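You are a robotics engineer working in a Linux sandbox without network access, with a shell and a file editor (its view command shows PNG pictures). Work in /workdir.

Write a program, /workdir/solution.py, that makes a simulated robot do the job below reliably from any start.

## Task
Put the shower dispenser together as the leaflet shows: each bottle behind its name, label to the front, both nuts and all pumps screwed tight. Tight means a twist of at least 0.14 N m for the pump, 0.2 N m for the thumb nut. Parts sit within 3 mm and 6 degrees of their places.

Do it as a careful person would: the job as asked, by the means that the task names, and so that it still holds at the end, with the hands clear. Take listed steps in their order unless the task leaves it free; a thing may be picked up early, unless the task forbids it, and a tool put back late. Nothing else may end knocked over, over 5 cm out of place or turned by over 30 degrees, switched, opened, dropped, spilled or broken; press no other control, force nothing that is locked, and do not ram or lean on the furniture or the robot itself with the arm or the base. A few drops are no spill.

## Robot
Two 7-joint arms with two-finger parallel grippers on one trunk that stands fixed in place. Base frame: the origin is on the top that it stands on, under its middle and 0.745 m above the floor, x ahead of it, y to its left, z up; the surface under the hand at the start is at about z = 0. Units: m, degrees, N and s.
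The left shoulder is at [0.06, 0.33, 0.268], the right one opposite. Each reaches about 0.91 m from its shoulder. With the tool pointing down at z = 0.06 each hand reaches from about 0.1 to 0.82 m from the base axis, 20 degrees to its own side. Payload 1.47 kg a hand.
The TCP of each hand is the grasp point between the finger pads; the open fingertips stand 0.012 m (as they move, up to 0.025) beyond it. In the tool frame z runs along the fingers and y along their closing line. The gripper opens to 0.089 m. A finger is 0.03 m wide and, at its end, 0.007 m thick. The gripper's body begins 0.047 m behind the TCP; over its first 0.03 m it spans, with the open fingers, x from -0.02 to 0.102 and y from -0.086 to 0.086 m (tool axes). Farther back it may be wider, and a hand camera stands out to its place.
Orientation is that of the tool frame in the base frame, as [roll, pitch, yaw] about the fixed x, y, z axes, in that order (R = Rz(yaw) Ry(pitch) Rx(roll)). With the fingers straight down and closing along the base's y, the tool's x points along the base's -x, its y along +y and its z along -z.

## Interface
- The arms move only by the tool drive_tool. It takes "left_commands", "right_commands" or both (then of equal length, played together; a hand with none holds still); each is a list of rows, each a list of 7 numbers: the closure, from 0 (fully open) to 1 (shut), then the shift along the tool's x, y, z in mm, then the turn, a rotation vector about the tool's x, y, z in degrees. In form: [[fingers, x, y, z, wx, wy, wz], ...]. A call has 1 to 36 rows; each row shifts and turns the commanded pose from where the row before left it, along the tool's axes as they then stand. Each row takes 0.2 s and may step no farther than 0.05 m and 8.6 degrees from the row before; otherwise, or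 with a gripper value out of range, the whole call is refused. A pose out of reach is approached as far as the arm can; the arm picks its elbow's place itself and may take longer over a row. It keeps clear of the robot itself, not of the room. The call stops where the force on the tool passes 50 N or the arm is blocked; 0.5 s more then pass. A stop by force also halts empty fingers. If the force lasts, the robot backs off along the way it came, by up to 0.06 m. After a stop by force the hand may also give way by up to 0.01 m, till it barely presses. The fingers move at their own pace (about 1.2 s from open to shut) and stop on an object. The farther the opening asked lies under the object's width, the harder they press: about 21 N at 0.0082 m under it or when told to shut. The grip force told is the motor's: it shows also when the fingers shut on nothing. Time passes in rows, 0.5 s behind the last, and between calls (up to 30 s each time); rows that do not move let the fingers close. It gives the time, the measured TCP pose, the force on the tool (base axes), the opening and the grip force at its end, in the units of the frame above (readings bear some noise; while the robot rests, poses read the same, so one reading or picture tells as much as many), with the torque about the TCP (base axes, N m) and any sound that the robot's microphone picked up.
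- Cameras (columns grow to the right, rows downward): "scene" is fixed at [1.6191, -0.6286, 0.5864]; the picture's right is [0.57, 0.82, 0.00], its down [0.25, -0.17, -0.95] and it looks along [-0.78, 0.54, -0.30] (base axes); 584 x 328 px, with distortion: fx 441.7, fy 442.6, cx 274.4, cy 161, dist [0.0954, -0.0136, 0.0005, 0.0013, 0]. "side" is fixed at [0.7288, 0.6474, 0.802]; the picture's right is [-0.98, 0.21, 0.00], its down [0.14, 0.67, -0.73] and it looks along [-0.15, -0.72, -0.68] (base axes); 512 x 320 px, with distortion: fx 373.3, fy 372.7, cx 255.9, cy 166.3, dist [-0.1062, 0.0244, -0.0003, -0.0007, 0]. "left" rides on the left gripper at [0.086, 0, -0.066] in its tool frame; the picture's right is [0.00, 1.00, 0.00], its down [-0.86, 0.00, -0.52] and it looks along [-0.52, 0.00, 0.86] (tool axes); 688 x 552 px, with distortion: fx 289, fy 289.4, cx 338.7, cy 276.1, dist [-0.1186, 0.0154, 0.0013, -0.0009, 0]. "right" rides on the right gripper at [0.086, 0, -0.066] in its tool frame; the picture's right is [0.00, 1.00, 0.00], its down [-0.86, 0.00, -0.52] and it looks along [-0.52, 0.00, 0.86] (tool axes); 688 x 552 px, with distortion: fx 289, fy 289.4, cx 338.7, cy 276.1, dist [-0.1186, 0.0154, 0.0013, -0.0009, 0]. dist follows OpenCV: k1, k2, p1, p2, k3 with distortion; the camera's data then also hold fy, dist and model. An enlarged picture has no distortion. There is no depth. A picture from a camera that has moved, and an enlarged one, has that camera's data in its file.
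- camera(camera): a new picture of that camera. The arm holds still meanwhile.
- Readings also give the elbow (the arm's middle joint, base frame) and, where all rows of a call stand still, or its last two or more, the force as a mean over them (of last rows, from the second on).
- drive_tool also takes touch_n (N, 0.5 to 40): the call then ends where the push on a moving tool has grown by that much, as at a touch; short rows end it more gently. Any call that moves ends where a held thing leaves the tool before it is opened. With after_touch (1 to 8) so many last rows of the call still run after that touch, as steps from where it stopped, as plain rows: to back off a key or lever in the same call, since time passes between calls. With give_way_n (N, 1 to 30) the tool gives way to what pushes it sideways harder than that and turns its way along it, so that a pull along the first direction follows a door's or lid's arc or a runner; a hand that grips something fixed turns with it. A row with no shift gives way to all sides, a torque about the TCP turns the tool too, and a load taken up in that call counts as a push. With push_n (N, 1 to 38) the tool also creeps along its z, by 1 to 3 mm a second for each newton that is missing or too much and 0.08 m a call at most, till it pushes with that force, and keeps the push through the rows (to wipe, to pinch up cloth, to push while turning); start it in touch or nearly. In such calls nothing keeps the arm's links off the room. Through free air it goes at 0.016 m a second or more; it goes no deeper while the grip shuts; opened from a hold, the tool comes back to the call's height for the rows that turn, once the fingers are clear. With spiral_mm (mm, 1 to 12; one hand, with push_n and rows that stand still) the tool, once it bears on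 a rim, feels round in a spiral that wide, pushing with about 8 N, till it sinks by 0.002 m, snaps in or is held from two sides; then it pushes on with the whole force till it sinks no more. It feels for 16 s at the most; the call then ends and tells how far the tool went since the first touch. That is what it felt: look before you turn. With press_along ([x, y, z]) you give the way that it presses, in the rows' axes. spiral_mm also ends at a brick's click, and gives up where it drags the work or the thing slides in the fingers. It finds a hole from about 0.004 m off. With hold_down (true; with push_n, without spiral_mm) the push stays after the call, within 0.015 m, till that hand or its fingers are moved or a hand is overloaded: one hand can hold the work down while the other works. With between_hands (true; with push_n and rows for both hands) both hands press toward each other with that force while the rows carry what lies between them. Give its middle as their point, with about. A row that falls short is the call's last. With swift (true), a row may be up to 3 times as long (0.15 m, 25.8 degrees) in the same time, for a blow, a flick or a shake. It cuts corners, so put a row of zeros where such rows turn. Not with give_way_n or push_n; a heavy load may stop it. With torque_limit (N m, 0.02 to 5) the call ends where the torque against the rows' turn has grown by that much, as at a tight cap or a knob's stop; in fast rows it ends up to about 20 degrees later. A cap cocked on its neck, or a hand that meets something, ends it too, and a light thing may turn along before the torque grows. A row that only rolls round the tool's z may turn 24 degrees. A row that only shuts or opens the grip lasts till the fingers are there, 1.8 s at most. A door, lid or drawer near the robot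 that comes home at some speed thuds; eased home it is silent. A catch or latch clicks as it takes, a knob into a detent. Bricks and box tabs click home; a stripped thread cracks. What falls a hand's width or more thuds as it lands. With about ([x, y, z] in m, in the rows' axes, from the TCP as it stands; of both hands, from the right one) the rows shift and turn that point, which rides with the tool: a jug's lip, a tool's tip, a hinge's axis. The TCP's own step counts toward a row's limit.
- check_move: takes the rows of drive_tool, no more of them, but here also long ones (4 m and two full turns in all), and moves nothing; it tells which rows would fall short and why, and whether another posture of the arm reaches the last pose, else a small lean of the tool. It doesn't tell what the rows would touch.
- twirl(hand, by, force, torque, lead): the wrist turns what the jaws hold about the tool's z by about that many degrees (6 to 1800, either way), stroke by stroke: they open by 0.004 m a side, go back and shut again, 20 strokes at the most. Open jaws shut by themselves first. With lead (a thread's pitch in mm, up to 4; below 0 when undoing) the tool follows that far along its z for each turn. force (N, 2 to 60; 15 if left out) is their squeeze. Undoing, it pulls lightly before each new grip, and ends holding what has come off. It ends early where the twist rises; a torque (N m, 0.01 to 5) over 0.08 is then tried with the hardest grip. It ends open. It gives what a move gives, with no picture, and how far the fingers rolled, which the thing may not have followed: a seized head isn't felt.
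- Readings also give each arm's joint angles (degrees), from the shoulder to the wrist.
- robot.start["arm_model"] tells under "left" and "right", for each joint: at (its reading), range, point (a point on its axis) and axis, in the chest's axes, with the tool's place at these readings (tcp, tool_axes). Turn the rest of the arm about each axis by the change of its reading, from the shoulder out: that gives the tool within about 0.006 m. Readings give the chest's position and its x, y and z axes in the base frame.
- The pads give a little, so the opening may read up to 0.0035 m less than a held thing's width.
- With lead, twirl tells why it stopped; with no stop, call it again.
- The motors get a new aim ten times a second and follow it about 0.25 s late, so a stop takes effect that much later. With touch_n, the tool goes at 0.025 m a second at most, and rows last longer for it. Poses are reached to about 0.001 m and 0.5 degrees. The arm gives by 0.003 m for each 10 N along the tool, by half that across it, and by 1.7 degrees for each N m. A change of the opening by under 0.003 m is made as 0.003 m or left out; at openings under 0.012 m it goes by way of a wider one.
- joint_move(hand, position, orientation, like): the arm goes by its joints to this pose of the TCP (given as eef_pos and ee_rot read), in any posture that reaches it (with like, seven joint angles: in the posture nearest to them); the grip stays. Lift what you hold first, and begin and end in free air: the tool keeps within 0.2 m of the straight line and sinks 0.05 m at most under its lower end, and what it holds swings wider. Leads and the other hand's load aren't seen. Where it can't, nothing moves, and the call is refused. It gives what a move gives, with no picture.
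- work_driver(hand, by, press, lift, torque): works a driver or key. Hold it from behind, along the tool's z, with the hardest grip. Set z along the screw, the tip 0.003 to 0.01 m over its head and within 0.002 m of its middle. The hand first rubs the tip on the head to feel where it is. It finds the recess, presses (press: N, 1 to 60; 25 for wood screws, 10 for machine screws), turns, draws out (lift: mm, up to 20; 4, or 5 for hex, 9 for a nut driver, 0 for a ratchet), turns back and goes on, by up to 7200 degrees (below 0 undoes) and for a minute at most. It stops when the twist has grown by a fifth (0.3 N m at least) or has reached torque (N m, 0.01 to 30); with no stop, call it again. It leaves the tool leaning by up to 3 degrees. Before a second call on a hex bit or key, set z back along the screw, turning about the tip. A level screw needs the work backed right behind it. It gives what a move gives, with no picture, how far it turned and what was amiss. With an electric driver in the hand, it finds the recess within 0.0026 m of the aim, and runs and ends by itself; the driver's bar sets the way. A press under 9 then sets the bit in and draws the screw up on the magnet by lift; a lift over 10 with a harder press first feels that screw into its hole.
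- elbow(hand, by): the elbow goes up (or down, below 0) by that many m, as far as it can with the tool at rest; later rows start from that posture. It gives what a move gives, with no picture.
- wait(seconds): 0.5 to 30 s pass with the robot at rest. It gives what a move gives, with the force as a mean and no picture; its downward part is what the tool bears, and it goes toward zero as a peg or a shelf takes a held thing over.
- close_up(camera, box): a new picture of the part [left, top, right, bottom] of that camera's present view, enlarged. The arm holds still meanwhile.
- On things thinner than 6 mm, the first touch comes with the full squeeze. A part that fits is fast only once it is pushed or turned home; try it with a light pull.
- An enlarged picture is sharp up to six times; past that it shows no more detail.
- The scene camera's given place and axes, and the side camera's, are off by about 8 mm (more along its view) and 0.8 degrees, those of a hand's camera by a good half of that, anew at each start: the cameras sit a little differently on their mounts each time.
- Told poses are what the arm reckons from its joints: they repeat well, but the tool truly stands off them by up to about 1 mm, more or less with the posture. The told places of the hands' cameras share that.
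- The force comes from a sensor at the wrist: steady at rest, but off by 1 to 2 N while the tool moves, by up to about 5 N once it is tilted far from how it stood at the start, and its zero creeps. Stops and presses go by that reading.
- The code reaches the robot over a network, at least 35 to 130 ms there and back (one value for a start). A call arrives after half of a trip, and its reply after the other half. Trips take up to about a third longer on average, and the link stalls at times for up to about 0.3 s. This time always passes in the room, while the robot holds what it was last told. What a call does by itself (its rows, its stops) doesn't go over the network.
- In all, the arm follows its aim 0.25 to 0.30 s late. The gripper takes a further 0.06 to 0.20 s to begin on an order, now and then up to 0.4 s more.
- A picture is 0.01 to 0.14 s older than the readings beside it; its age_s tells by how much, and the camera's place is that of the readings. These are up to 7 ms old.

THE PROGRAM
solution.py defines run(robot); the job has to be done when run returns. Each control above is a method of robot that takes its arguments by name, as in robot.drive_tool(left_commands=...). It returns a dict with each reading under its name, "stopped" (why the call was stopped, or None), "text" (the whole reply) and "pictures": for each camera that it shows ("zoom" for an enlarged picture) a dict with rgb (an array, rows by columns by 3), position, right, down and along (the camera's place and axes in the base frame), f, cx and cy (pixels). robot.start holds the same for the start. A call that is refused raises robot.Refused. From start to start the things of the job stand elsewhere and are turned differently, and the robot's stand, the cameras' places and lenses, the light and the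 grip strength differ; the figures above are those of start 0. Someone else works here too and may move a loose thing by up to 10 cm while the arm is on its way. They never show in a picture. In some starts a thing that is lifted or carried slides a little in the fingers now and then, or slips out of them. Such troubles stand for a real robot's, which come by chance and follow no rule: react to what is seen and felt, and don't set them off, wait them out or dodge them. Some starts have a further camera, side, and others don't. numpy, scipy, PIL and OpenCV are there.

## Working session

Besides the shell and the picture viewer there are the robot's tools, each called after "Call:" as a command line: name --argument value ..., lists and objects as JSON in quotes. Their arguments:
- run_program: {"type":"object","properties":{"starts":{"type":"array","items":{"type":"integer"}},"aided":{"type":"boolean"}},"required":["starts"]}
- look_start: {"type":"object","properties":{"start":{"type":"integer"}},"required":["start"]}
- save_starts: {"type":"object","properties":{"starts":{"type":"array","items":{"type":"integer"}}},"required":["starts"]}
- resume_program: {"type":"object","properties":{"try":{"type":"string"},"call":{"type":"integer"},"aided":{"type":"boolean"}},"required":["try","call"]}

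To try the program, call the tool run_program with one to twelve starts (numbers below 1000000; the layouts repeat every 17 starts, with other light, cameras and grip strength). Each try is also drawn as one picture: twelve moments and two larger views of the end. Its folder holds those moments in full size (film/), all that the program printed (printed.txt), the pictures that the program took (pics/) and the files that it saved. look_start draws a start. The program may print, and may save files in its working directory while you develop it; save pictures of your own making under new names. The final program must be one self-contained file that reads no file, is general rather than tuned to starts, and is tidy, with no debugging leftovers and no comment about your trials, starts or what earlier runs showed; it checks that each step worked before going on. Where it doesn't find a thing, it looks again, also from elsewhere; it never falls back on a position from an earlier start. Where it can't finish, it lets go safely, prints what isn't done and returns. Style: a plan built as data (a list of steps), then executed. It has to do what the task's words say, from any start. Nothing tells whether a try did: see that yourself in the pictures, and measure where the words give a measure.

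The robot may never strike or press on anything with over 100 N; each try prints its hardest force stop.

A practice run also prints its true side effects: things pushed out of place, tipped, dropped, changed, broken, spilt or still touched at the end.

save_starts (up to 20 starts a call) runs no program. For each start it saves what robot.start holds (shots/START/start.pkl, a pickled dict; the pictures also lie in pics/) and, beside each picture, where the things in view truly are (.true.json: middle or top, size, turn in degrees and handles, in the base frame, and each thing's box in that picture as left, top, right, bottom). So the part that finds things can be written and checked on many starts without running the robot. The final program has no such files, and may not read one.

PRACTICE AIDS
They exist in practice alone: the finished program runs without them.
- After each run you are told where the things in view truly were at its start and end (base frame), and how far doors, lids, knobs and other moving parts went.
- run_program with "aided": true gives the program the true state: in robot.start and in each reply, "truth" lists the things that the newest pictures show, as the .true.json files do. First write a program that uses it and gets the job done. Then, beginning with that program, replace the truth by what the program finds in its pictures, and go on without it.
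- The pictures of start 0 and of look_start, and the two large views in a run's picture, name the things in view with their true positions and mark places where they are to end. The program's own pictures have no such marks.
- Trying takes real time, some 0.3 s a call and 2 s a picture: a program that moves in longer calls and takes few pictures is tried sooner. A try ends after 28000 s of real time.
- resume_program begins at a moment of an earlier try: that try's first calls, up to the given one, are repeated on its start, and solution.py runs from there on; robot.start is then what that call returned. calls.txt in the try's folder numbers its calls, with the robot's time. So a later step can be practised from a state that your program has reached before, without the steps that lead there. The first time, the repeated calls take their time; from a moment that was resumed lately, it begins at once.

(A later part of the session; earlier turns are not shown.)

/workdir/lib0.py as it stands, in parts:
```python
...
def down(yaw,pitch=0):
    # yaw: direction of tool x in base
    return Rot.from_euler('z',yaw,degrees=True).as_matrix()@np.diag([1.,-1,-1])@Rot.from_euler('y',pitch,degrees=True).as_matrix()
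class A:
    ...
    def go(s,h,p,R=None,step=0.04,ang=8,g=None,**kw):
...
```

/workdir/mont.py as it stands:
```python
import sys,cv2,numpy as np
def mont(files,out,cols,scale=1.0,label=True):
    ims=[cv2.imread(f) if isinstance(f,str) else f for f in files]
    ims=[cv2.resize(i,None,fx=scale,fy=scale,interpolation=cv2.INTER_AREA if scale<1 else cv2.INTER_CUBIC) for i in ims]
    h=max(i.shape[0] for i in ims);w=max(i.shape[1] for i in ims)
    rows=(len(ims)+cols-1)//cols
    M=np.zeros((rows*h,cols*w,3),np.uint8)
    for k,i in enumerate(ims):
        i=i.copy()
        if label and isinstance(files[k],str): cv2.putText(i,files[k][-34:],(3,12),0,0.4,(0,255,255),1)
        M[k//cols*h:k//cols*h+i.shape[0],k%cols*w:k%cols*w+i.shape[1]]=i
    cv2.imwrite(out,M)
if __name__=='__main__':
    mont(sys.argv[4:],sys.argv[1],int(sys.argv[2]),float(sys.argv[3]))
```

View /workdir/v/a.png

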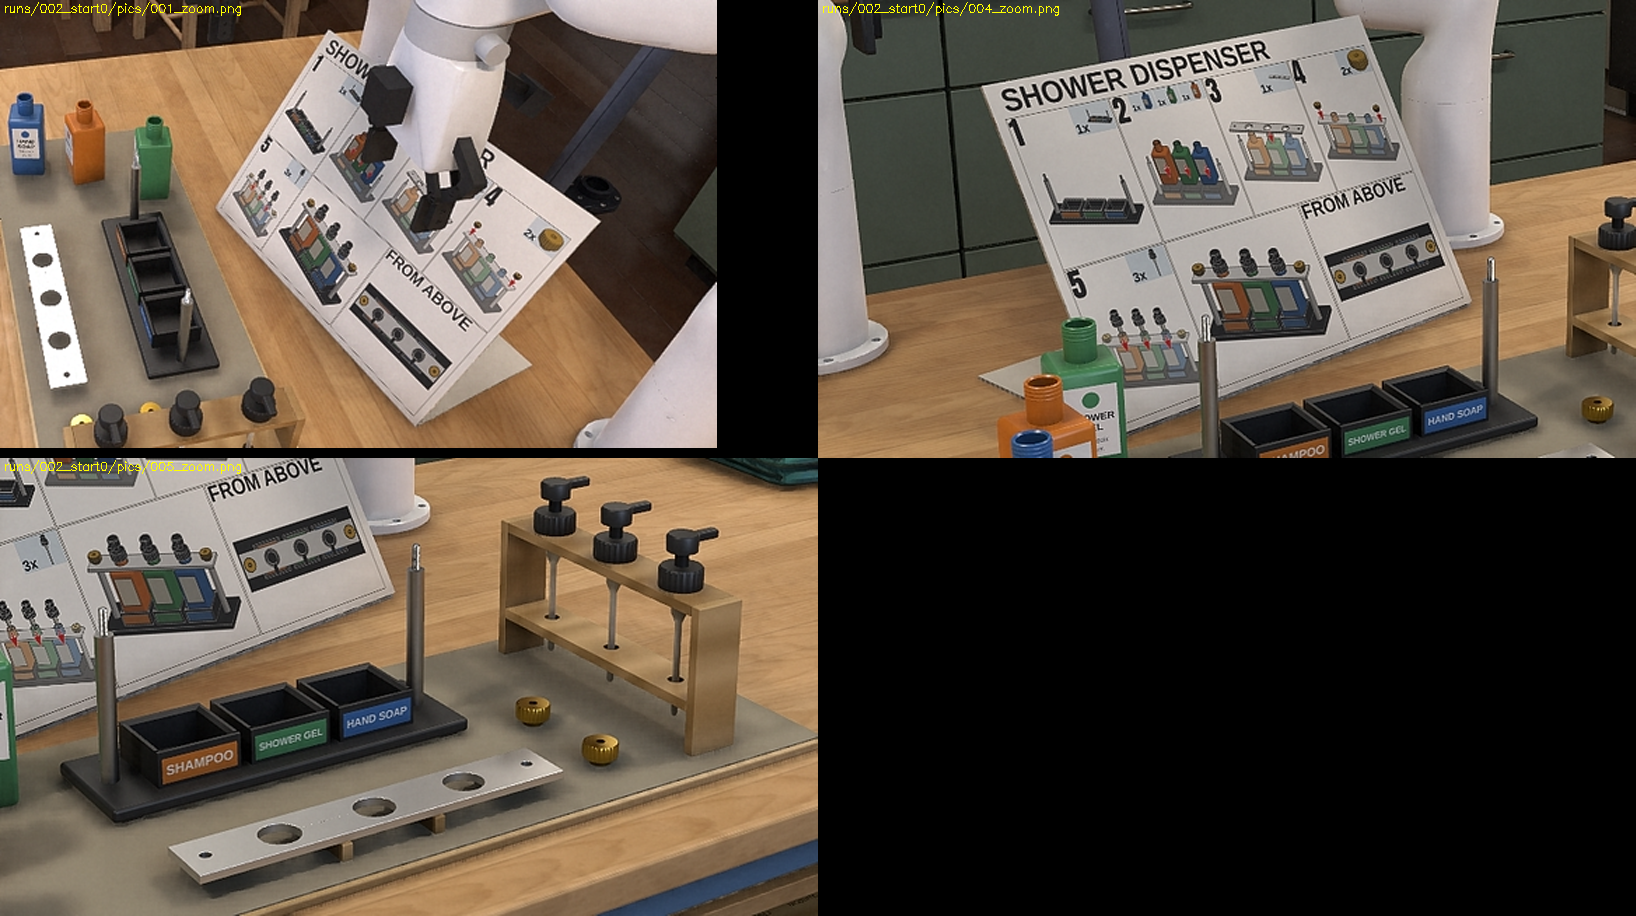

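View /workdir/v/b.png

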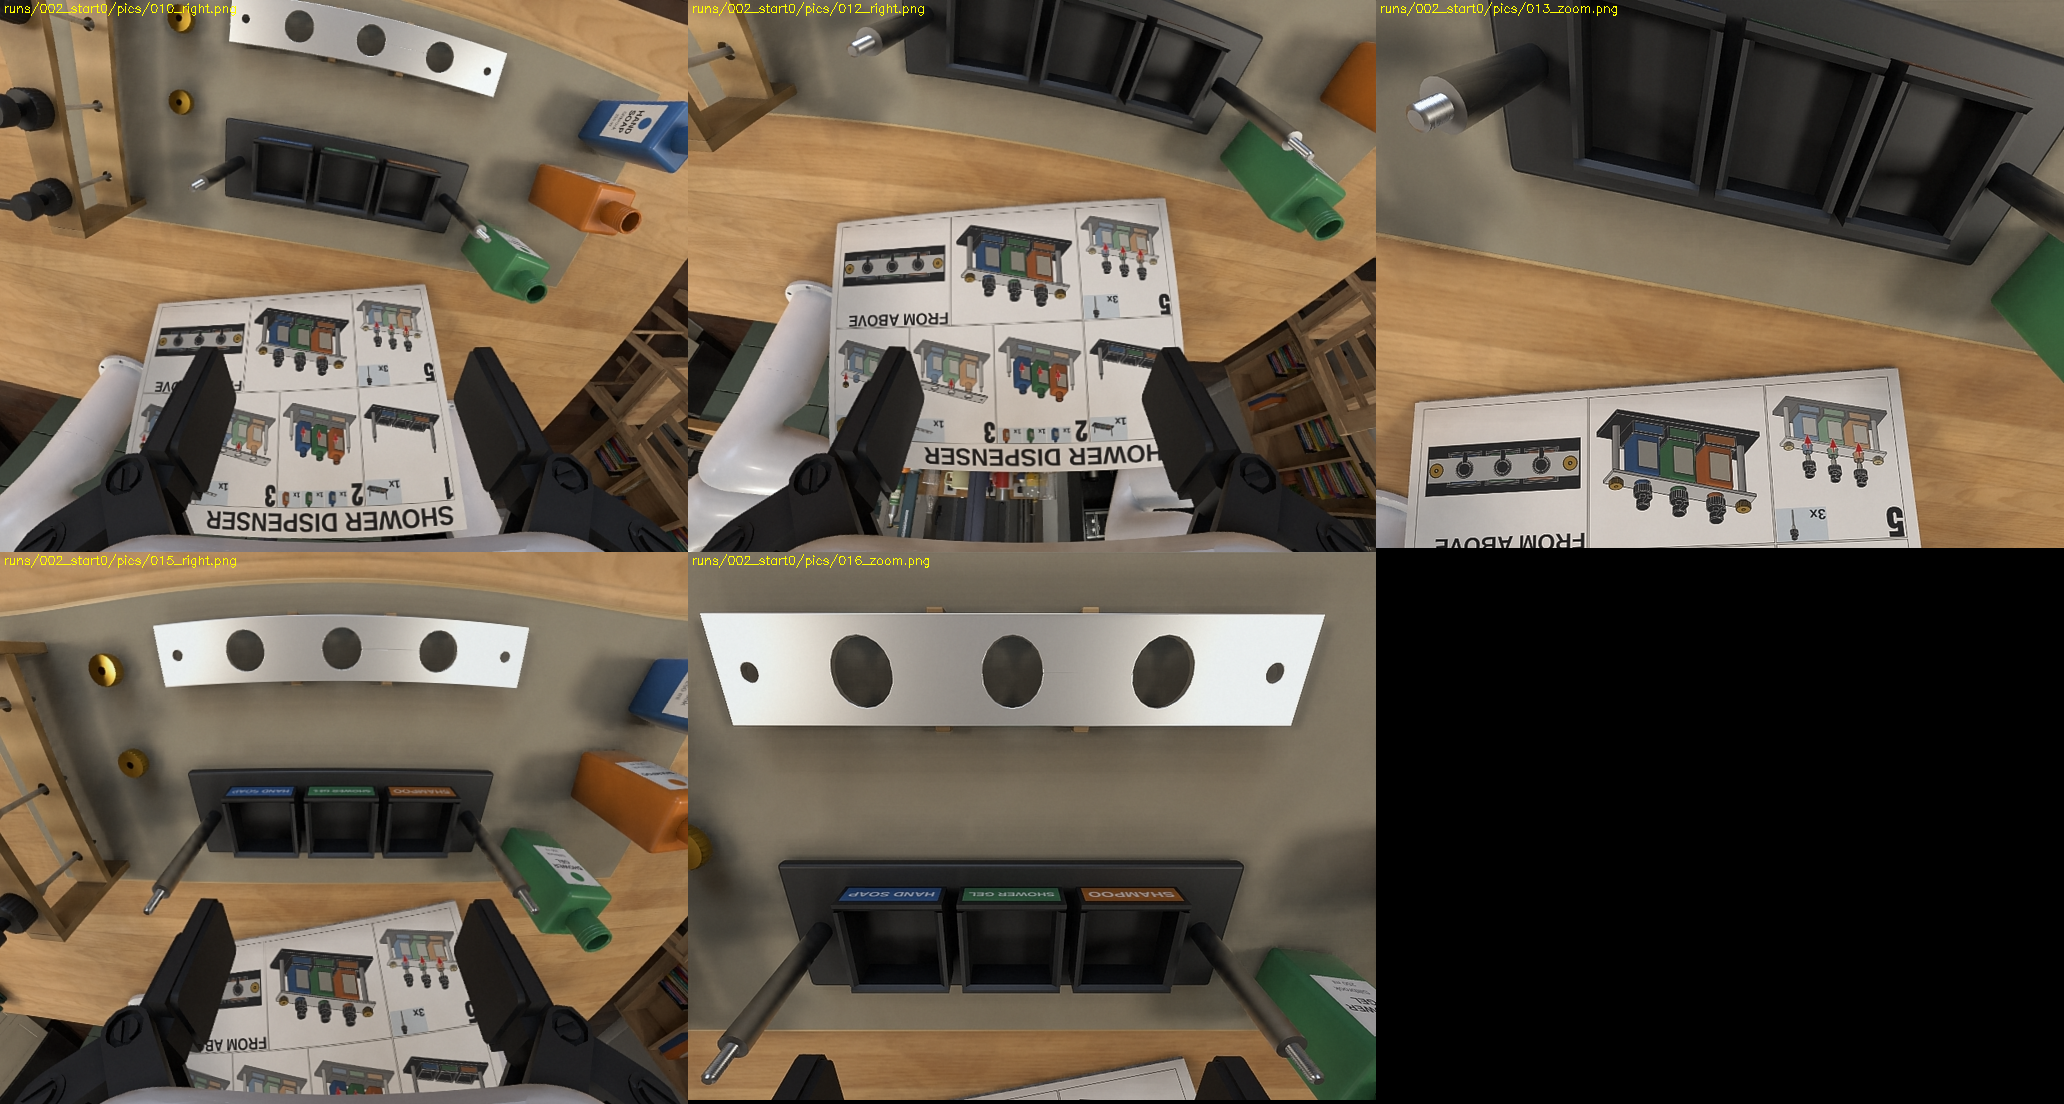

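```bash
cd /workdir; cat lib0.py > solution.py; cat >> solution.py <<'E'
def zoomat(a,cam,P,half,pic=None):
    pic=pic or a.r.camera(camera=cam)['pictures'][cam]
    Rm=np.array([pic['right'],pic['down'],pic['along']])
    q=Rm@(np.array(P)-pic['position'])
    K=np.array([[pic['f'],0,pic['cx']],[0,pic['fy'],pic['cy']],[0,0,1]])
    u,v=cv2.projectPoints(q[None],np.zeros(3),np.zeros(3),K,np.array(pic['dist']))[0].ravel()
    h,w=pic['rgb'].shape[:2]
    hv=half*h/w
    u=np.clip(u,half,w-half);v=np.clip(v,hv,h-hv)
    r=a.r.close_up(camera=cam,box=[int(u-half),int(v-hv),int(u+half),int(v+hv)])
    print(r['text'])
    return pic
def run(robot):
    a=A(robot)
    r=a.go('left',[0.35,0.45,0.36])
    r=a.go('right',[0.5,-0.2,0.33],down(100))
    r=a.go('right',[0.42,0.03,0.28],down(10,-20))
    p=zoomat(a,'right',[0.29,0.15,0.06],70)
    zoomat(a,'right',[0.3,0.03,0.06],70,p)
    zoomat(a,'right',[0.33,-0.11,0.06],70,p)
    r=a.go('right',[0.45,-0.4,0.36],down(90))
    p=zoomat(a,'scene',[0.56,0.247,0.12],45)
    zoomat(a,'scene',[0.56,-0.288,0.09],55,p)
    zoomat(a,'scene',[0.515,0.09,0.13],45,p)
    r=a.go('left',[0.5,0.3,0.3],down(100))
    r=a.go('left',[0.56,0.247,0.22],down(90))
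    p=zoomat(a,'left',[0.56,0.247,0.14],170)
    r=a.go('left',[0.56,0.247,0.26],down(90))
    r=a.go('left',[0.56,0.17,0.26],down(-0))
    r=a.go('left',[0.56,0.17,0.22],down(-80))
    p=zoomat(a,'left',[0.56,0.247,0.12],170)
    zoomat(a,'left',[0.57,0.16,0.02],60,p)
    zoomat(a,'left',[0.515,0.09,0.13],100,p)
E
```

```text
(no output)
```

Call:
run_program --starts '[0]'

```text
start 0: the program ran to its end; ended at 25 s after 23 calls; force stops 0; side effects: none; picture: runs/003_start0/film.png
truly, at the start (base frame, m): shampoo bottle middle [0.56, -0.288, 0.075], turned 96.0 degrees; shower gel bottle middle [0.47, -0.23, 0.075], turned 82.0 degrees; hand soap bottle middle [0.642, -0.324, 0.075], turned 167.0 degrees; locking bar middle [0.655, -0.03, 0.024], turned 90.0 degrees; pump middle [0.635, 0.247, 0.091], turned -180.0 degrees; pump middle [0.56, 0.247, 0.091], turned -180.0 degrees; pump middle [0.485, 0.247, 0.091], turned -180.0 degrees; thumb nut middle [0.65, 0.16, 0.017], turned 90.0 degrees; thumb nut middle [0.57, 0.16, 0.017], turned 90.0 degrees; shower dispenser leaflet middle [0.235, 0.001, 0.133], turned 105.0 degrees; dispenser holder middle [0.515, -0.03, 0.077], turned 90.0 degrees; beige work board middle [0.56, -0.03, 0.061], turned 90.0 degrees
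truly, at the end (base frame, m): shampoo bottle middle [0.56, -0.288, 0.075], turned 96.0 degrees; shower gel bottle middle [0.47, -0.23, 0.075], turned 82.0 degrees; hand soap bottle middle [0.642, -0.324, 0.075], turned 167.0 degrees; locking bar middle [0.655, -0.03, 0.024], turned 90.0 degrees; pump middle [0.635, 0.247, 0.091], turned -180.0 degrees; pump middle [0.56, 0.247, 0.091], turned -180.0 degrees; pump middle [0.485, 0.247, 0.091], turned -180.0 degrees; thumb nut middle [0.65, 0.16, 0.017], turned 90.0 degrees; thumb nut middle [0.57, 0.16, 0.017], turned 90.0 degrees; beige work board middle [0.56, -0.03, 0.061], turned 90.0 degrees; dispenser holder middle [0.515, -0.03, 0.077], turned 90.0 degrees; shower dispenser leaflet middle [0.235, 0.001, 0.133], turned 105.0 degrees; red work board middle [0.44, 0.08, -0.17], turned 90.0 degrees
left go [0.35 0.45 0.36] -> [0.3511, 0.4496, 0.36] [180.0, -0.1, -179.9] F [0.1, 0.1, 0.1] M [-0.01, 0.01, -0.01] op 0.0888 0.0 [50.9, -52.7, -41.8, 121.2, -32.7, 101.2, -164.6] None []
right go [ 0.5  -0.2   0.33] -> [0.5002, -0.2002, 0.3298] [-179.8, -0.3, 99.7] F [-0.3, -0.1, -0.2] M [0.02, -0.04, 0.0] op 0.0888 0.2 [68.3, -6.1, -49.2, 104.5, -4.4, 79.6, -79.7] None []
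right go [0.42 0.03 0.28] -> [0.4194, 0.0296, 0.2785] [179.3, 19.7, 9.8] F [-0.4, -0.3, -0.1] M [0.02, -0.04, -0.02] op 0.0888 0.0 [73.0, 27.5, -44.9, 78.2, 25.0, 100.9, 19.0] None []
4.42 times; it has an f, cx and cy of its own
4.72 times; it has an f, cx and cy of its own
4.52 times; it has an f, cx and cy of its own
right go [ 0.45 -0.4   0.36] -> [0.4515, -0.4006, 0.3577] [-179.9, -0.6, 90.3] F [-0.3, 0.4, -0.5] M [-0.06, -0.05, -0.01] op 0.0888 0.1 [72.2, -40.3, -56.7, 109.1, -32.3, 94.9, -70.4] None []
6.43 times; it has an f, cx and cy of its own
5.30 times; it has an f, cx and cy of its own
6.50 times; it has an f, cx and cy of its own
left go [0.5 0.3 0.3] -> [0.4642, 0.3368, 0.314] [-180.0, 0.0, 119.7] F [0.0, 0.0, -0.3] M [0.0, 0.01, 0.0] op 0.0888 0.2 [140.3, -102.9, -26.4, 108.0, -82.5, 154.0, -175.2] None []
left go [0.56  0.247 0.22 ] -> [0.4649, 0.3361, 0.3142] [179.9, 0.0, 119.3] F [0.3, -0.1, 0.1] M [0.01, 0.04, 0.0] op 0.0888 0.1 [142.1, -103.6, -25.0, 107.9, -83.8, 155.6, -175.5] None []
1.80 times; it has an f, cx and cy of its own
left go [0.56  0.247 0.26 ] -> [0.4641, 0.3366, 0.314] [179.9, 0.0, 119.3] F [0.0, -0.1, -0.1] M [0.0, 0.0, 0.0] op 0.0888 0.0 [142.0, -103.7, -25.0, 108.1, -83.6, 155.6, -175.4] None []
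left go [0.56 0.17 0.26] -> [0.4642, 0.3365, 0.314] [179.9, 0.0, 119.3] F [0.0, 0.0, 0.0] M [0.0, 0.0, 0.0] op 0.0888 0.1 [142.0, -103.7, -25.0, 108.1, -83.6, 155.6, -175.4] None []
left go [0.56 0.17 0.22] -> [0.5604, 0.1709, 0.2192] [179.5, 0.1, -79.8] F [-0.1, 0.2, -0.1] M [-0.04, -0.02, 0.0] op 0.0888 0.1 [147.0, -95.1, -55.5, 97.7, -90.3, 125.0, -16.7] None []
1.81 times; it has an f, cx and cy of its own
5.47 times; it has an f, cx and cy of its own
2.76 times; it has an f, cx and cy of its own
```

```bash
cd /workdir; P=runs/003_start0/pics; ls $P | grep png | tr '\n' ' '; Z=($(ls $P/*zoom.png)); python3 mont.py v/a.png 3 0.9 ${Z[@]:0:6};  python3 mont.py v/b.png 2 1 ${Z[@]:6:4}
```

```text
000_left.png 000_right.png 000_scene.png 000_side.png 005_right.png 006_zoom.png 007_zoom.png 008_zoom.png 011_scene.png 012_zoom.png 013_zoom.png 014_zoom.png 017_left.png 018_zoom.png 024_left.png 025_zoom.png 026_zoom.png 027_zoom.png 
```

View /workdir/v/a.png

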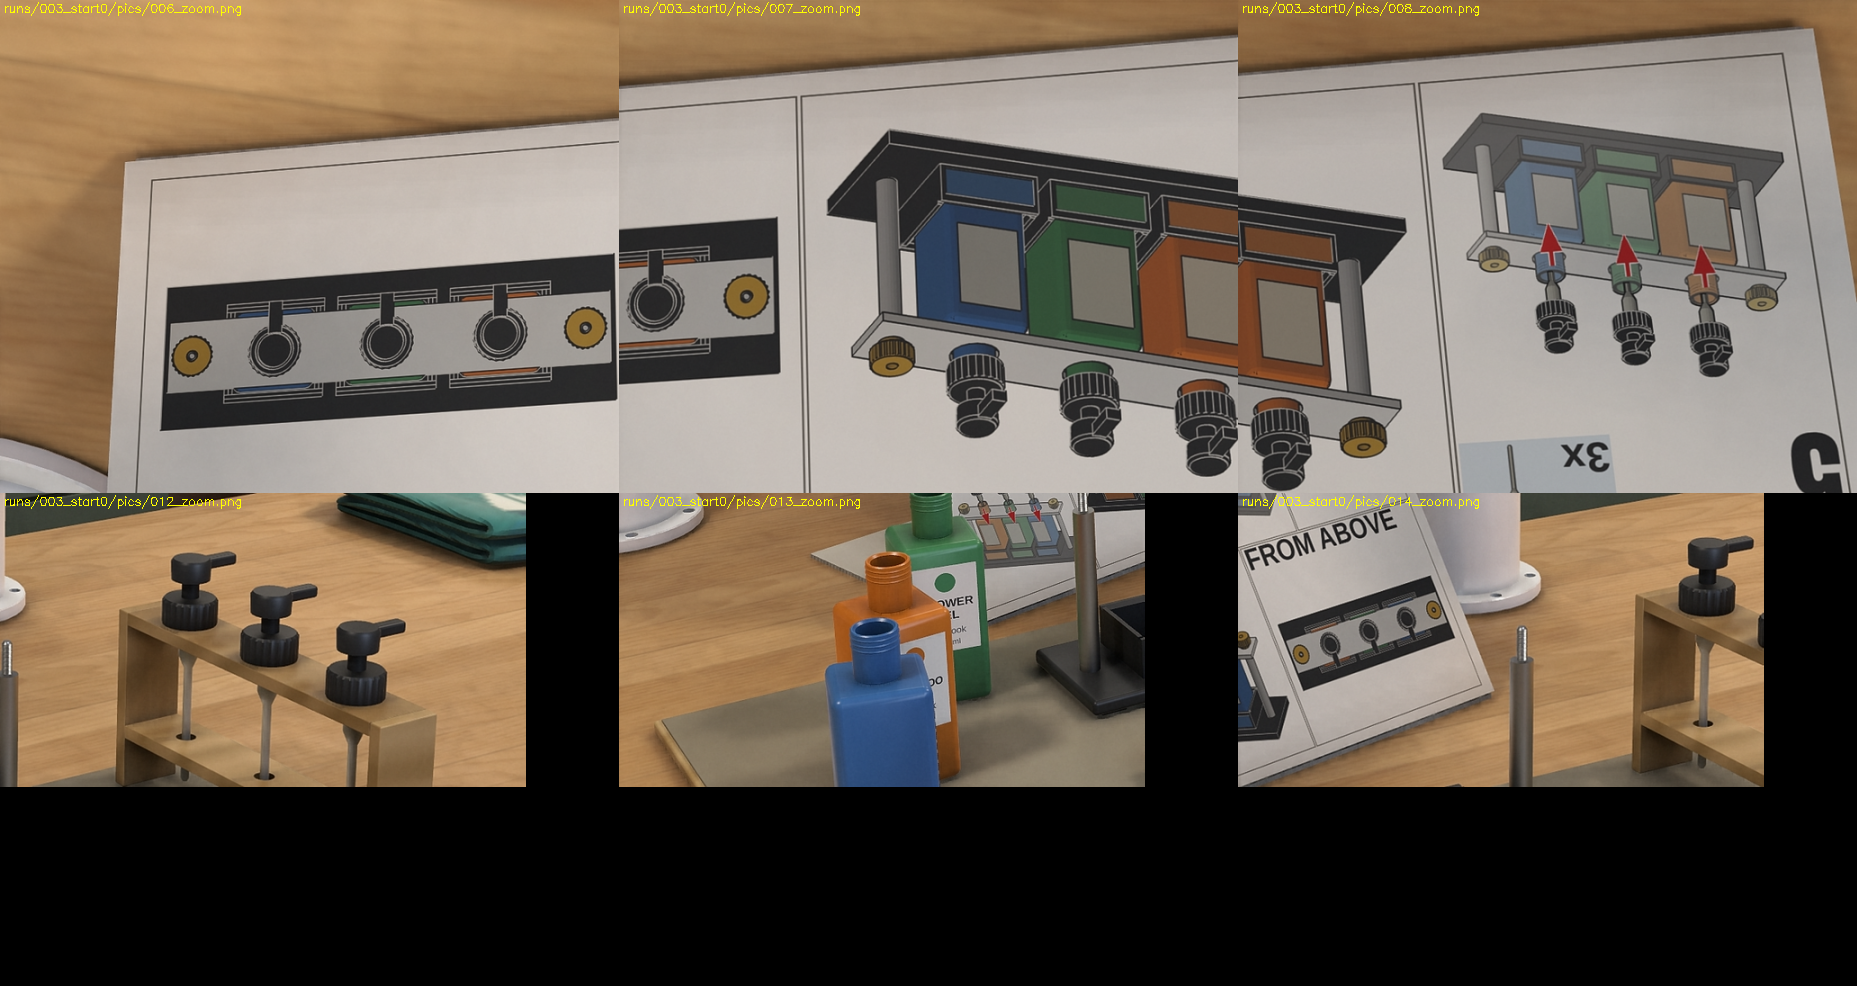

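View /workdir/v/b.png

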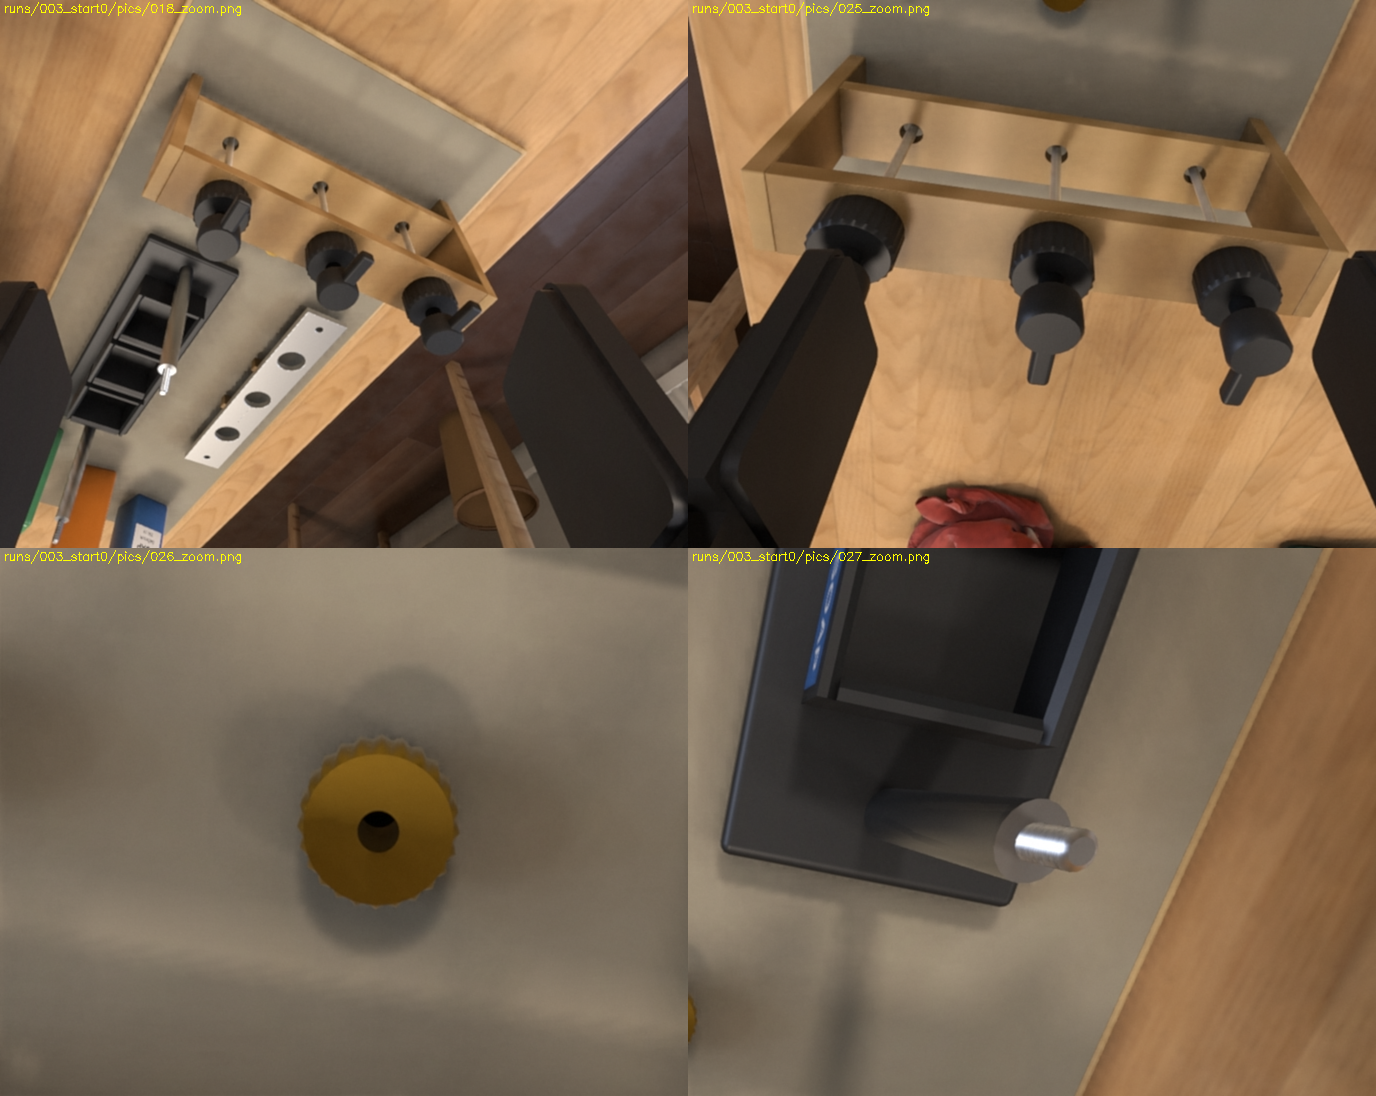

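```bash
cd /workdir; cat > lib0.py <<'E'
import numpy as np, cv2, pickle
from scipy.spatial.transform import Rotation as Rot
def Rof(rpy): return Rot.from_euler('xyz',rpy,degrees=True).as_matrix()
def down(yaw,pitch=0):
    # yaw: direction of tool x in base
    return Rot.from_euler('z',yaw,degrees=True).as_matrix()@np.diag([1.,-1,-1])@Rot.from_euler('y',pitch,degrees=True).as_matrix()
class A:
    def __init__(s,robot):
        s.r=robot; s.last=robot.start; s.g={'left':0.,'right':0.}
    def pose(s,h): return np.array(s.last[h+'_eef_pos']),Rof(s.last[h+'_ee_rot'])
    def rows(s,h,p,R,step=0.04,ang=8,g=None,n=None):
        p0,R0=s.pose(h); g=s.g[h] if g is None else g
        rv=Rot.from_matrix(R0.T@R).as_rotvec()
        n=n or max(1,int(np.ceil(max(np.linalg.norm(np.array(p)-p0)/step,np.degrees(np.linalg.norm(rv))/ang))))
        out=[];Rc=R0
        for i in range(n):
            d=Rc.T@(np.array(p)-p0)/n*1000
            out.append([g,*d,*np.degrees(rv/n)]); Rc=Rc@Rot.from_rotvec(rv/n).as_matrix()
        return [[float(x) for x in r] for r in out]
    def show(s,h,tag=''):
        l=s.last
        print(h[0],tag,l[h+'_eef_pos'],l[h+'_ee_rot'],'F',l[h+'_contact_force'],'M',l[h+'_moment'],'op',l[h+'_opening'],l[h+'_finger_force'],'j',[round(x) for x in l[h+'_joint angles']],l['stopped'] or '',l.get('sound',''))
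    def raw(s,h,rows,tag='raw',**kw):
        s.last=s.r.drive_tool(**{h+'_commands':[[float(x) for x in r] for r in rows]},**kw); s.show(h,tag); return s.last
    def still(s,h,n=2,**kw): return s.raw(h,[[s.g[h],0,0,0,0,0,0]]*n,'still',**kw)
    def grip(s,h,g):
        s.g[h]=g; return s.raw(h,[[g,0,0,0,0,0,0]]*3,'grip')
    def go(s,h,p,R=None,step=0.04,ang=8,g=None,hold=2,**kw):
        if R is None: R=s.pose(h)[1]
        if g is not None: s.g[h]=g
        rows=s.rows(h,p,R,step,ang)+[[s.g[h],0,0,0,0,0,0]]*hold
        for i in range(0,len(rows),36):
            s.last=s.r.drive_tool(**{h+'_commands':rows[i:i+36]},**kw)
        s.show(h,'go '+str(np.round(p,4).tolist()))
        return s.last
def zoomat(a,cam,P,half,pic=None):
    pic=pic or a.r.camera(camera=cam)['pictures'][cam]
    Rm=np.array([pic['right'],pic['down'],pic['along']])
    q=Rm@(np.array(P)-pic['position'])
    K=np.array([[pic['f'],0,pic['cx']],[0,pic['fy'],pic['cy']],[0,0,1]])
    u,v=cv2.projectPoints(q[None],np.zeros(3),np.zeros(3),K,np.array(pic['dist']))[0].ravel()
    h,w=pic['rgb'].shape[:2]
    hv=half*h/w
    u=np.clip(u,half,w-half);v=np.clip(v,hv,h-hv)
    r=a.r.close_up(camera=cam,box=[int(u-half),int(v-hv),int(u+half),int(v+hv)])
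    return pic
E
cat lib0.py > solution.py; cat >> solution.py <<'E'
def run(robot):
    a=A(robot); h='right'
    a.go('left',[0.35,0.45,0.36])
    a.go(h,[0.58,-0.03,0.30],down(170))
    a.still(h);a.still(h)
    a.last=robot.wait(seconds=1); a.show(h,'wait')
    a.go(h,[0.58,-0.03,0.30],down(170))
    a.go(h,[0.58,-0.03,0.30],down(170))
    a.last=robot.elbow(hand=h,by=0.2); a.show(h,'elbow'); print(a.last['text'])
    for z,ys in ((0.30,[170,110,50,-10,-70,-130]),(0.2,[-130,-70,-10,50,110,170])):
        for y in ys:
            a.go(h,[0.58,-0.03,z],down(y))
            robot.camera(camera=h)
    for p,y,t in (([0.5,-0.2,0.22],170,0),([0.5,0.1,0.22],170,0),([0.52,0.1,0.22],90,0),([0.55,-0.2,0.25],90,-20),([0.55,-0.03,0.25],0,20),([0.55,-0.2,0.22],0,0),([0.55,0.1,0.22],0,0)):
        a.go(h,p,down(y,t)); robot.camera(camera=h)
    for g in (0.3,0.6,1.0,0):
        a.grip(h,g); robot.camera(camera=h)
E
```

```text
(no output)
```

Call:
run_program --starts '[0]' --aided true

```text
start 0: the program ran to its end; ended at 73 s after 54 calls; force stops 0; side effects: none; picture: runs/004_start0/film.png
truly, at the start (base frame, m): shampoo bottle middle [0.56, -0.288, 0.075], turned 96.0 degrees; shower gel bottle middle [0.47, -0.23, 0.075], turned 82.0 degrees; hand soap bottle middle [0.642, -0.324, 0.075], turned 167.0 degrees; locking bar middle [0.655, -0.03, 0.024], turned 90.0 degrees; pump middle [0.635, 0.247, 0.091], turned -180.0 degrees; pump middle [0.56, 0.247, 0.091], turned -180.0 degrees; pump middle [0.485, 0.247, 0.091], turned -180.0 degrees; thumb nut middle [0.65, 0.16, 0.017], turned 90.0 degrees; thumb nut middle [0.57, 0.16, 0.017], turned 90.0 degrees; shower dispenser leaflet middle [0.235, 0.001, 0.133], turned 105.0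 degrees; dispenser holder middle [0.515, -0.03, 0.077], turned 90.0 degrees; beige work board middle [0.56, -0.03, 0.061], turned 90.0 degrees
truly, at the end (base frame, m): shampoo bottle middle [0.56, -0.288, 0.075], turned 96.0 degrees; shower gel bottle middle [0.47, -0.23, 0.075], turned 82.0 degrees; hand soap bottle middle [0.642, -0.324, 0.075], turned 167.0 degrees; locking bar middle [0.655, -0.03, 0.024], turned 90.0 degrees; pump middle [0.635, 0.247, 0.091], turned -180.0 degrees; pump middle [0.56, 0.247, 0.091], turned -180.0 degrees; pump middle [0.485, 0.247, 0.091], turned -180.0 degrees; thumb nut middle [0.65, 0.16, 0.017], turned 90.0 degrees; thumb nut middle [0.57, 0.16, 0.017], turned 90.0 degrees; beige work board middle [0.56, -0.03, 0.061], turned 90.0 degrees; dispenser holder middle [0.515, -0.03, 0.077], turned 90.0 degrees; shower dispenser leaflet middle [0.235, 0.001, 0.133], turned 105.0 degrees; red work board middle [0.44, 0.08, -0.17], turned 90.0 degrees
54, 86, 131]  
r go [0.58, -0.03, 0.2] [0.5799, -0.0296, 0.2004] [179.7, 0.3, -69.9] F [-0.1, -0.2, -0.2] M [0.03, -0.01, 0.0] op 0.0888 0.0 j [76, 48, -70, 83, 46, 81, 74]  
r go [0.58, -0.03, 0.2] [0.58, -0.0296, 0.201] [-179.9, 0.1, -10.1] F [-0.2, -0.1, -0.4] M [0.01, -0.03, -0.01] op 0.0888 0.1 j [73, 42, -62, 84, 38, 77, 18]  
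r go [0.58, -0.03, 0.2] [0.5795, -0.0304, 0.1999] [179.8, -0.1, 50.0] F [0.1, 0.1, -0.2] M [-0.02, 0.02, 0.0] op 0.0888 0.1 j [68, 37, -52, 85, 29, 72, -37]  
r go [0.58, -0.03, 0.2] [0.5808, -0.0293, 0.2003] [179.9, 0.0, 109.8] F [-0.4, 0.0, -0.5] M [0.01, -0.06, -0.01] op 0.0888 0.0 j [61, 33, -42, 85, 23, 71, -93]  
r go [0.58, -0.03, 0.2] [0.5795, -0.0298, 0.2002] [180.0, 0.0, 170.3] F [-0.2, -0.2, 0.0] M [0.02, -0.03, 0.0] op 0.0888 0.1 j [54, 30, -31, 86, 16, 69, -150]  
r go [0.5, -0.2, 0.22] [0.4998, -0.2, 0.2198] [-179.8, -0.1, 169.7] F [-0.4, -0.2, 0.1] M [0.03, -0.05, -0.01] op 0.0888 0.0 j [53, -2, -36, 120, -1, 62, -152]  
r go [0.5, 0.1, 0.22] [0.4987, 0.0999, 0.2211] [-180.0, 0.0, 170.1] F [-0.5, 0.1, -0.6] M [-0.02, -0.08, -0.01] op 0.0888 0.0 j [64, 32, -27, 78, 15, 74, -134]  
r go [0.52, 0.1, 0.22] [0.5201, 0.1002, 0.2201] [-179.9, 0.0, 90.0] F [-0.7, 0.3, -0.6] M [-0.04, -0.1, 0.0] op 0.0888 0.0 j [68, 38, -39, 72, 23, 77, -59]  
r go [0.55, -0.2, 0.25] [0.5503, -0.2007, 0.2491] [179.9, 19.9, 90.3] F [-0.6, -0.1, -0.3] M [0.0, -0.07, 0.03] op 0.0888 0.0 j [71, 19, -56, 100, -4, 75, -73]  
r go [0.55, -0.03, 0.25] [0.5505, -0.0301, 0.2499] [-179.9, -19.9, -0.1] F [-0.1, 0.1, 0.0] M [0.02, 0.0, 0.0] op 0.0888 0.0 j [100, 21, -72, 109, 14, 47, 24]  
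r go [0.55, -0.2, 0.22] [0.5501, -0.1994, 0.2207] [179.8, -0.2, -0.1] F [-0.1, -0.1, -0.5] M [0.0, -0.01, 0.0] op 0.0888 0.0 j [78, 18, -70, 109, 19, 66, 1]  
r go [0.55, 0.1, 0.22] [0.5495, 0.0997, 0.22] [-180.0, 0.1, 0.0] F [-0.4, 0.2, -0.1] M [-0.03, -0.05, -0.01] op 0.0888 0.0 j [68, 48, -50, 62, 35, 84, 26]  
r grip [0.5494, 0.0997, 0.2201] [-179.9, 0.1, 0.0] F [-0.2, 0.2, 0.0] M [-0.03, -0.03, -0.01] op 0.0619 0.1 j [68, 48, -50, 62, 35, 84, 26]  
r grip [0.5494, 0.0997, 0.22] [-179.9, 0.1, 0.0] F [-0.3, 0.1, -0.1] M [-0.01, -0.03, -0.01] op 0.036 0.0 j [68, 48, -50, 62, 35, 84, 26]  
r grip [0.5494, 0.0997, 0.22] [-179.9, 0.1, 0.0] F [-0.3, 0.2, -0.2] M [-0.02, -0.03, -0.01] op 0.0 17.6 j [68, 48, -50, 62, 35, 84, 26]  
r grip [0.5494, 0.0997, 0.22] [-179.9, 0.1, 0.0] F [-0.4, 0.2, -0.1] M [-0.03, -0.04, -0.01] op 0.0888 0.1 j [68, 48, -50, 62, 35, 84, 26]
```

```bash
cd /workdir; head -42 runs/004_start0/printed.txt | cut -c1-200; P=runs/004_start0/pics; Z=($(ls $P/*_right.png)); python3 mont.py v/a.png 4 0.6 ${Z[@]:1:1} ${Z[@]:4:1} ${Z[@]:9:1} ${Z[@]:12:3} ${Z[@]:20:4}
```

```text
l go [0.35, 0.45, 0.36] [0.3502, 0.4497, 0.3602] [180.0, -0.1, -179.9] F [-0.2, 0.2, -0.4] M [-0.03, -0.03, -0.01] op 0.0888 0.1 j [51, -53, -42, 121, -33, 101, -165]  
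r go [0.58, -0.03, 0.3] [0.5796, -0.0302, 0.2996] [179.9, 0.1, 170.0] F [-0.4, 0.4, -0.4] M [-0.06, -0.06, 0.0] op 0.0888 0.1 j [65, 36, -55, 70, 28, 88, -155]  
r still [0.5795, -0.0304, 0.2996] [179.9, 0.1, 170.0] F [-0.2, 0.3, -0.2] M [-0.04, -0.04, 0.0] op 0.0888 0.0 j [65, 35, -55, 70, 28, 88, -155]  
r still [0.5795, -0.0304, 0.2996] [179.9, 0.1, 170.0] F [-0.3, 0.3, -0.5] M [-0.04, -0.03, 0.0] op 0.0888 0.0 j [65, 35, -55, 70, 28, 88, -155]  
r wait [0.5795, -0.0304, 0.2996] [179.9, 0.1, 170.0] F [-0.1, 0.3, -0.4] M [-0.04, -0.02, 0.0] op 0.0888 0.1 j [65, 35, -55, 70, 28, 88, -155]  
r go [0.58, -0.03, 0.3] [0.5803, -0.0297, 0.3003] [179.9, 0.1, 170.0] F [-0.4, 0.3, -0.6] M [-0.04, -0.05, -0.01] op 0.0888 0.1 j [65, 36, -55, 69, 28, 88, -155]  
r go [0.58, -0.03, 0.3] [0.5804, -0.0296, 0.3003] [-179.6, -0.1, 170.0] F [-0.4, -0.1, -0.3] M [0.02, -0.06, 0.0] op 0.0888 0.1 j [64, 36, -55, 68, 28, 89, -155]  
r elbow [0.5801, -0.0301, 0.3003] [-179.6, -0.1, 170.0] F [-0.4, 0.2, -0.4] M [-0.04, -0.07, 0.0] op 0.0888 0.1 j [53, 30, -34, 70, 16, 86, -149]  
t: 12.5
left_eef_pos: [0.3503, 0.4494, 0.36]
left_ee_rot: [180.0, -0.1, -179.9]
left_contact_force: [0.1, 0.1, -0.3]
left_moment: [-0.02, 0.02, -0.01]
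left_opening: 0.0888
left_finger_force: 0.0
left_joint angles: [50.8, -52.9, -41.7, 121.3, -32.7, 101.3, -164.5]
left_elbow: [-0.0461, 0.5151, 0.4758]
right_eef_pos: [0.5801, -0.0301, 0.3003]
right_ee_rot: [-179.6, -0.1, 170.0]
right_contact_force: [-0.4, 0.2, -0.4]
right_moment: [-0.04, -0.07, 0.0]
right_opening: 0.0888
right_finger_force: 0.1
right_joint angles: [52.9, 29.7, -34.0, 69.5, 15.9, 85.6, -148.8]
right_elbow: [0.194, -0.2019, 0.5009]
right hand out of reach, approached as far as the arm can: row 1
chest position: [0.0001, 0.0, 0.268]
chest axes: [[1.0, 0.0, 0.0], [0.0, 1.0, 0.0], [0.0, 0.0, 1.0]]
r go [0.58, -0.03, 0.3] [0.5797, -0.0302, 0.3] [179.9, 0.1, 170.0] F [-0.1, -0.1, -0.4] M [0.02, -0.01, 0.0] op 0.0888 0.1 j [53, 29, -34, 70, 16, 85, -149]  
r go [0.58, -0.03, 0.3] [0.5801, -0.0301, 0.2999] [179.8, -0.1, 110.0] F [-0.4, -0.1, -0.2] M [0.02, -0.07, -0.01] op 0.0888 0.1 j [59, 32, -44, 70, 21, 86, -92]  
r go [0.58, -0.03, 0.3] [0.5801, -0.0299, 0.3] [-179.8, 0.2, 49.9] F [-0.3, 0.3, -0.4] M [-0.06, -0.05, -0.01] op 0.0888 0.0 j [63, 35, -53, 69, 28, 88, -35]  
r go [0.58, -0.03, 0.3] [0.5798, -0.03, 0.2997] [-179.7, 0.0, -9.9] F [-0.4, -0.1, 0.2] M [0.01, -0.07, 0.0] op 0.0888 0.1 j [68, 39, -62, 69, 34, 90, 22]  
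r go [0.58, -0.03, 0.3] [0.5799, -0.0297, 0.2995] [179.9, -0.1, -70.2] F [-0.2, -0.2, 0.1] M [0.02, -0.02, 0.0] op 0.0888 0.1 j [71, 45, -73, 68, 42, 94, 78]  
r go [0.58, -0.03, 0.3] [0.5796, -0.03, 0.3007] [-179.8, -0.1, -129.9] F [0.1, 0.0, -0.2] M [0.0, 0.02, 0.0] op 0.0888 0.1 j [72, 50, -81, 67, 49, 98, 136]  
r go [0.58, -0.03, 0.2] [0.5804, -0.0303, 0.1994] [-179.8, -0.1, -129.9] F [-0.3, 0.4, 0.0] M [-0.05, -0.04, 0.0] op 0.0888 0.1 j [78, 55, -79, 82, 54, 86, 131]  
r go [0.58, -0.03, 0.2] [0.5799, -0.0296, 0.2004] [179.7, 0.3, -69.9] F [-0.1, -0.2, -0.2] M [0.03, -0.01, 0.0] op 0.0888 0.0 j [76, 48, -70, 83, 46, 81, 74]  
r go [0.58, -0.03, 0.2] [0.58, -0.0296, 0.201] [-179.9, 0.1, -10.1] F [-0.2, -0.1, -0.4] M [0.01, -0.03, -0.01] op 0.0888 0.1 j [73, 42, -62, 84, 38, 77, 18]  
r go [0.58, -0.03, 0.2] [0.5795, -0.0304, 0.1999] [179.8, -0.1, 50.0] F [0.1, 0.1, -0.2] M [-0.02, 0.02, 0.0] op 0.0888 0.1 j [68, 37, -52, 85, 29, 72, -37]  
r go [0.58, -0.03, 0.2] [0.5808, -0.0293, 0.2003] [179.9, 0.0, 109.8] F [-0.4, 0.0, -0.5] M [0.01, -0.06, -0.01] op 0.0888 0.0 j [61, 33, -42, 85, 23, 71, -93]  
r go [0.58, -0.03, 0.2] [0.5795, -0.0298, 0.2002] [180.0, 0.0, 170.3] F [-0.2, -0.2, 0.0] M [0.02, -0.03, 0.0] op 0.0888 0.1 j [54, 30, -31, 86, 16, 69, -150]  
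r go [0.5, -0.2, 0.22] [0.4998, -0.2, 0.2198] [-179.8, -0.1, 169.7] F [-0.4, -0.2, 0.1] M [0.03, -0.05, -0.01] op 0.0888 0.0 j [53, -2, -36, 120, -1, 62, -152]  
r go [0.5, 0.1, 0.22] [0.4987, 0.0999, 0.2211] [-180.0, 0.0, 170.1] F [-0.5, 0.1, -0.6] M [-0.02, -0.08, -0.01] op 0.0888 0.0 j [64, 32, -27, 78, 15, 74, -134]  
```

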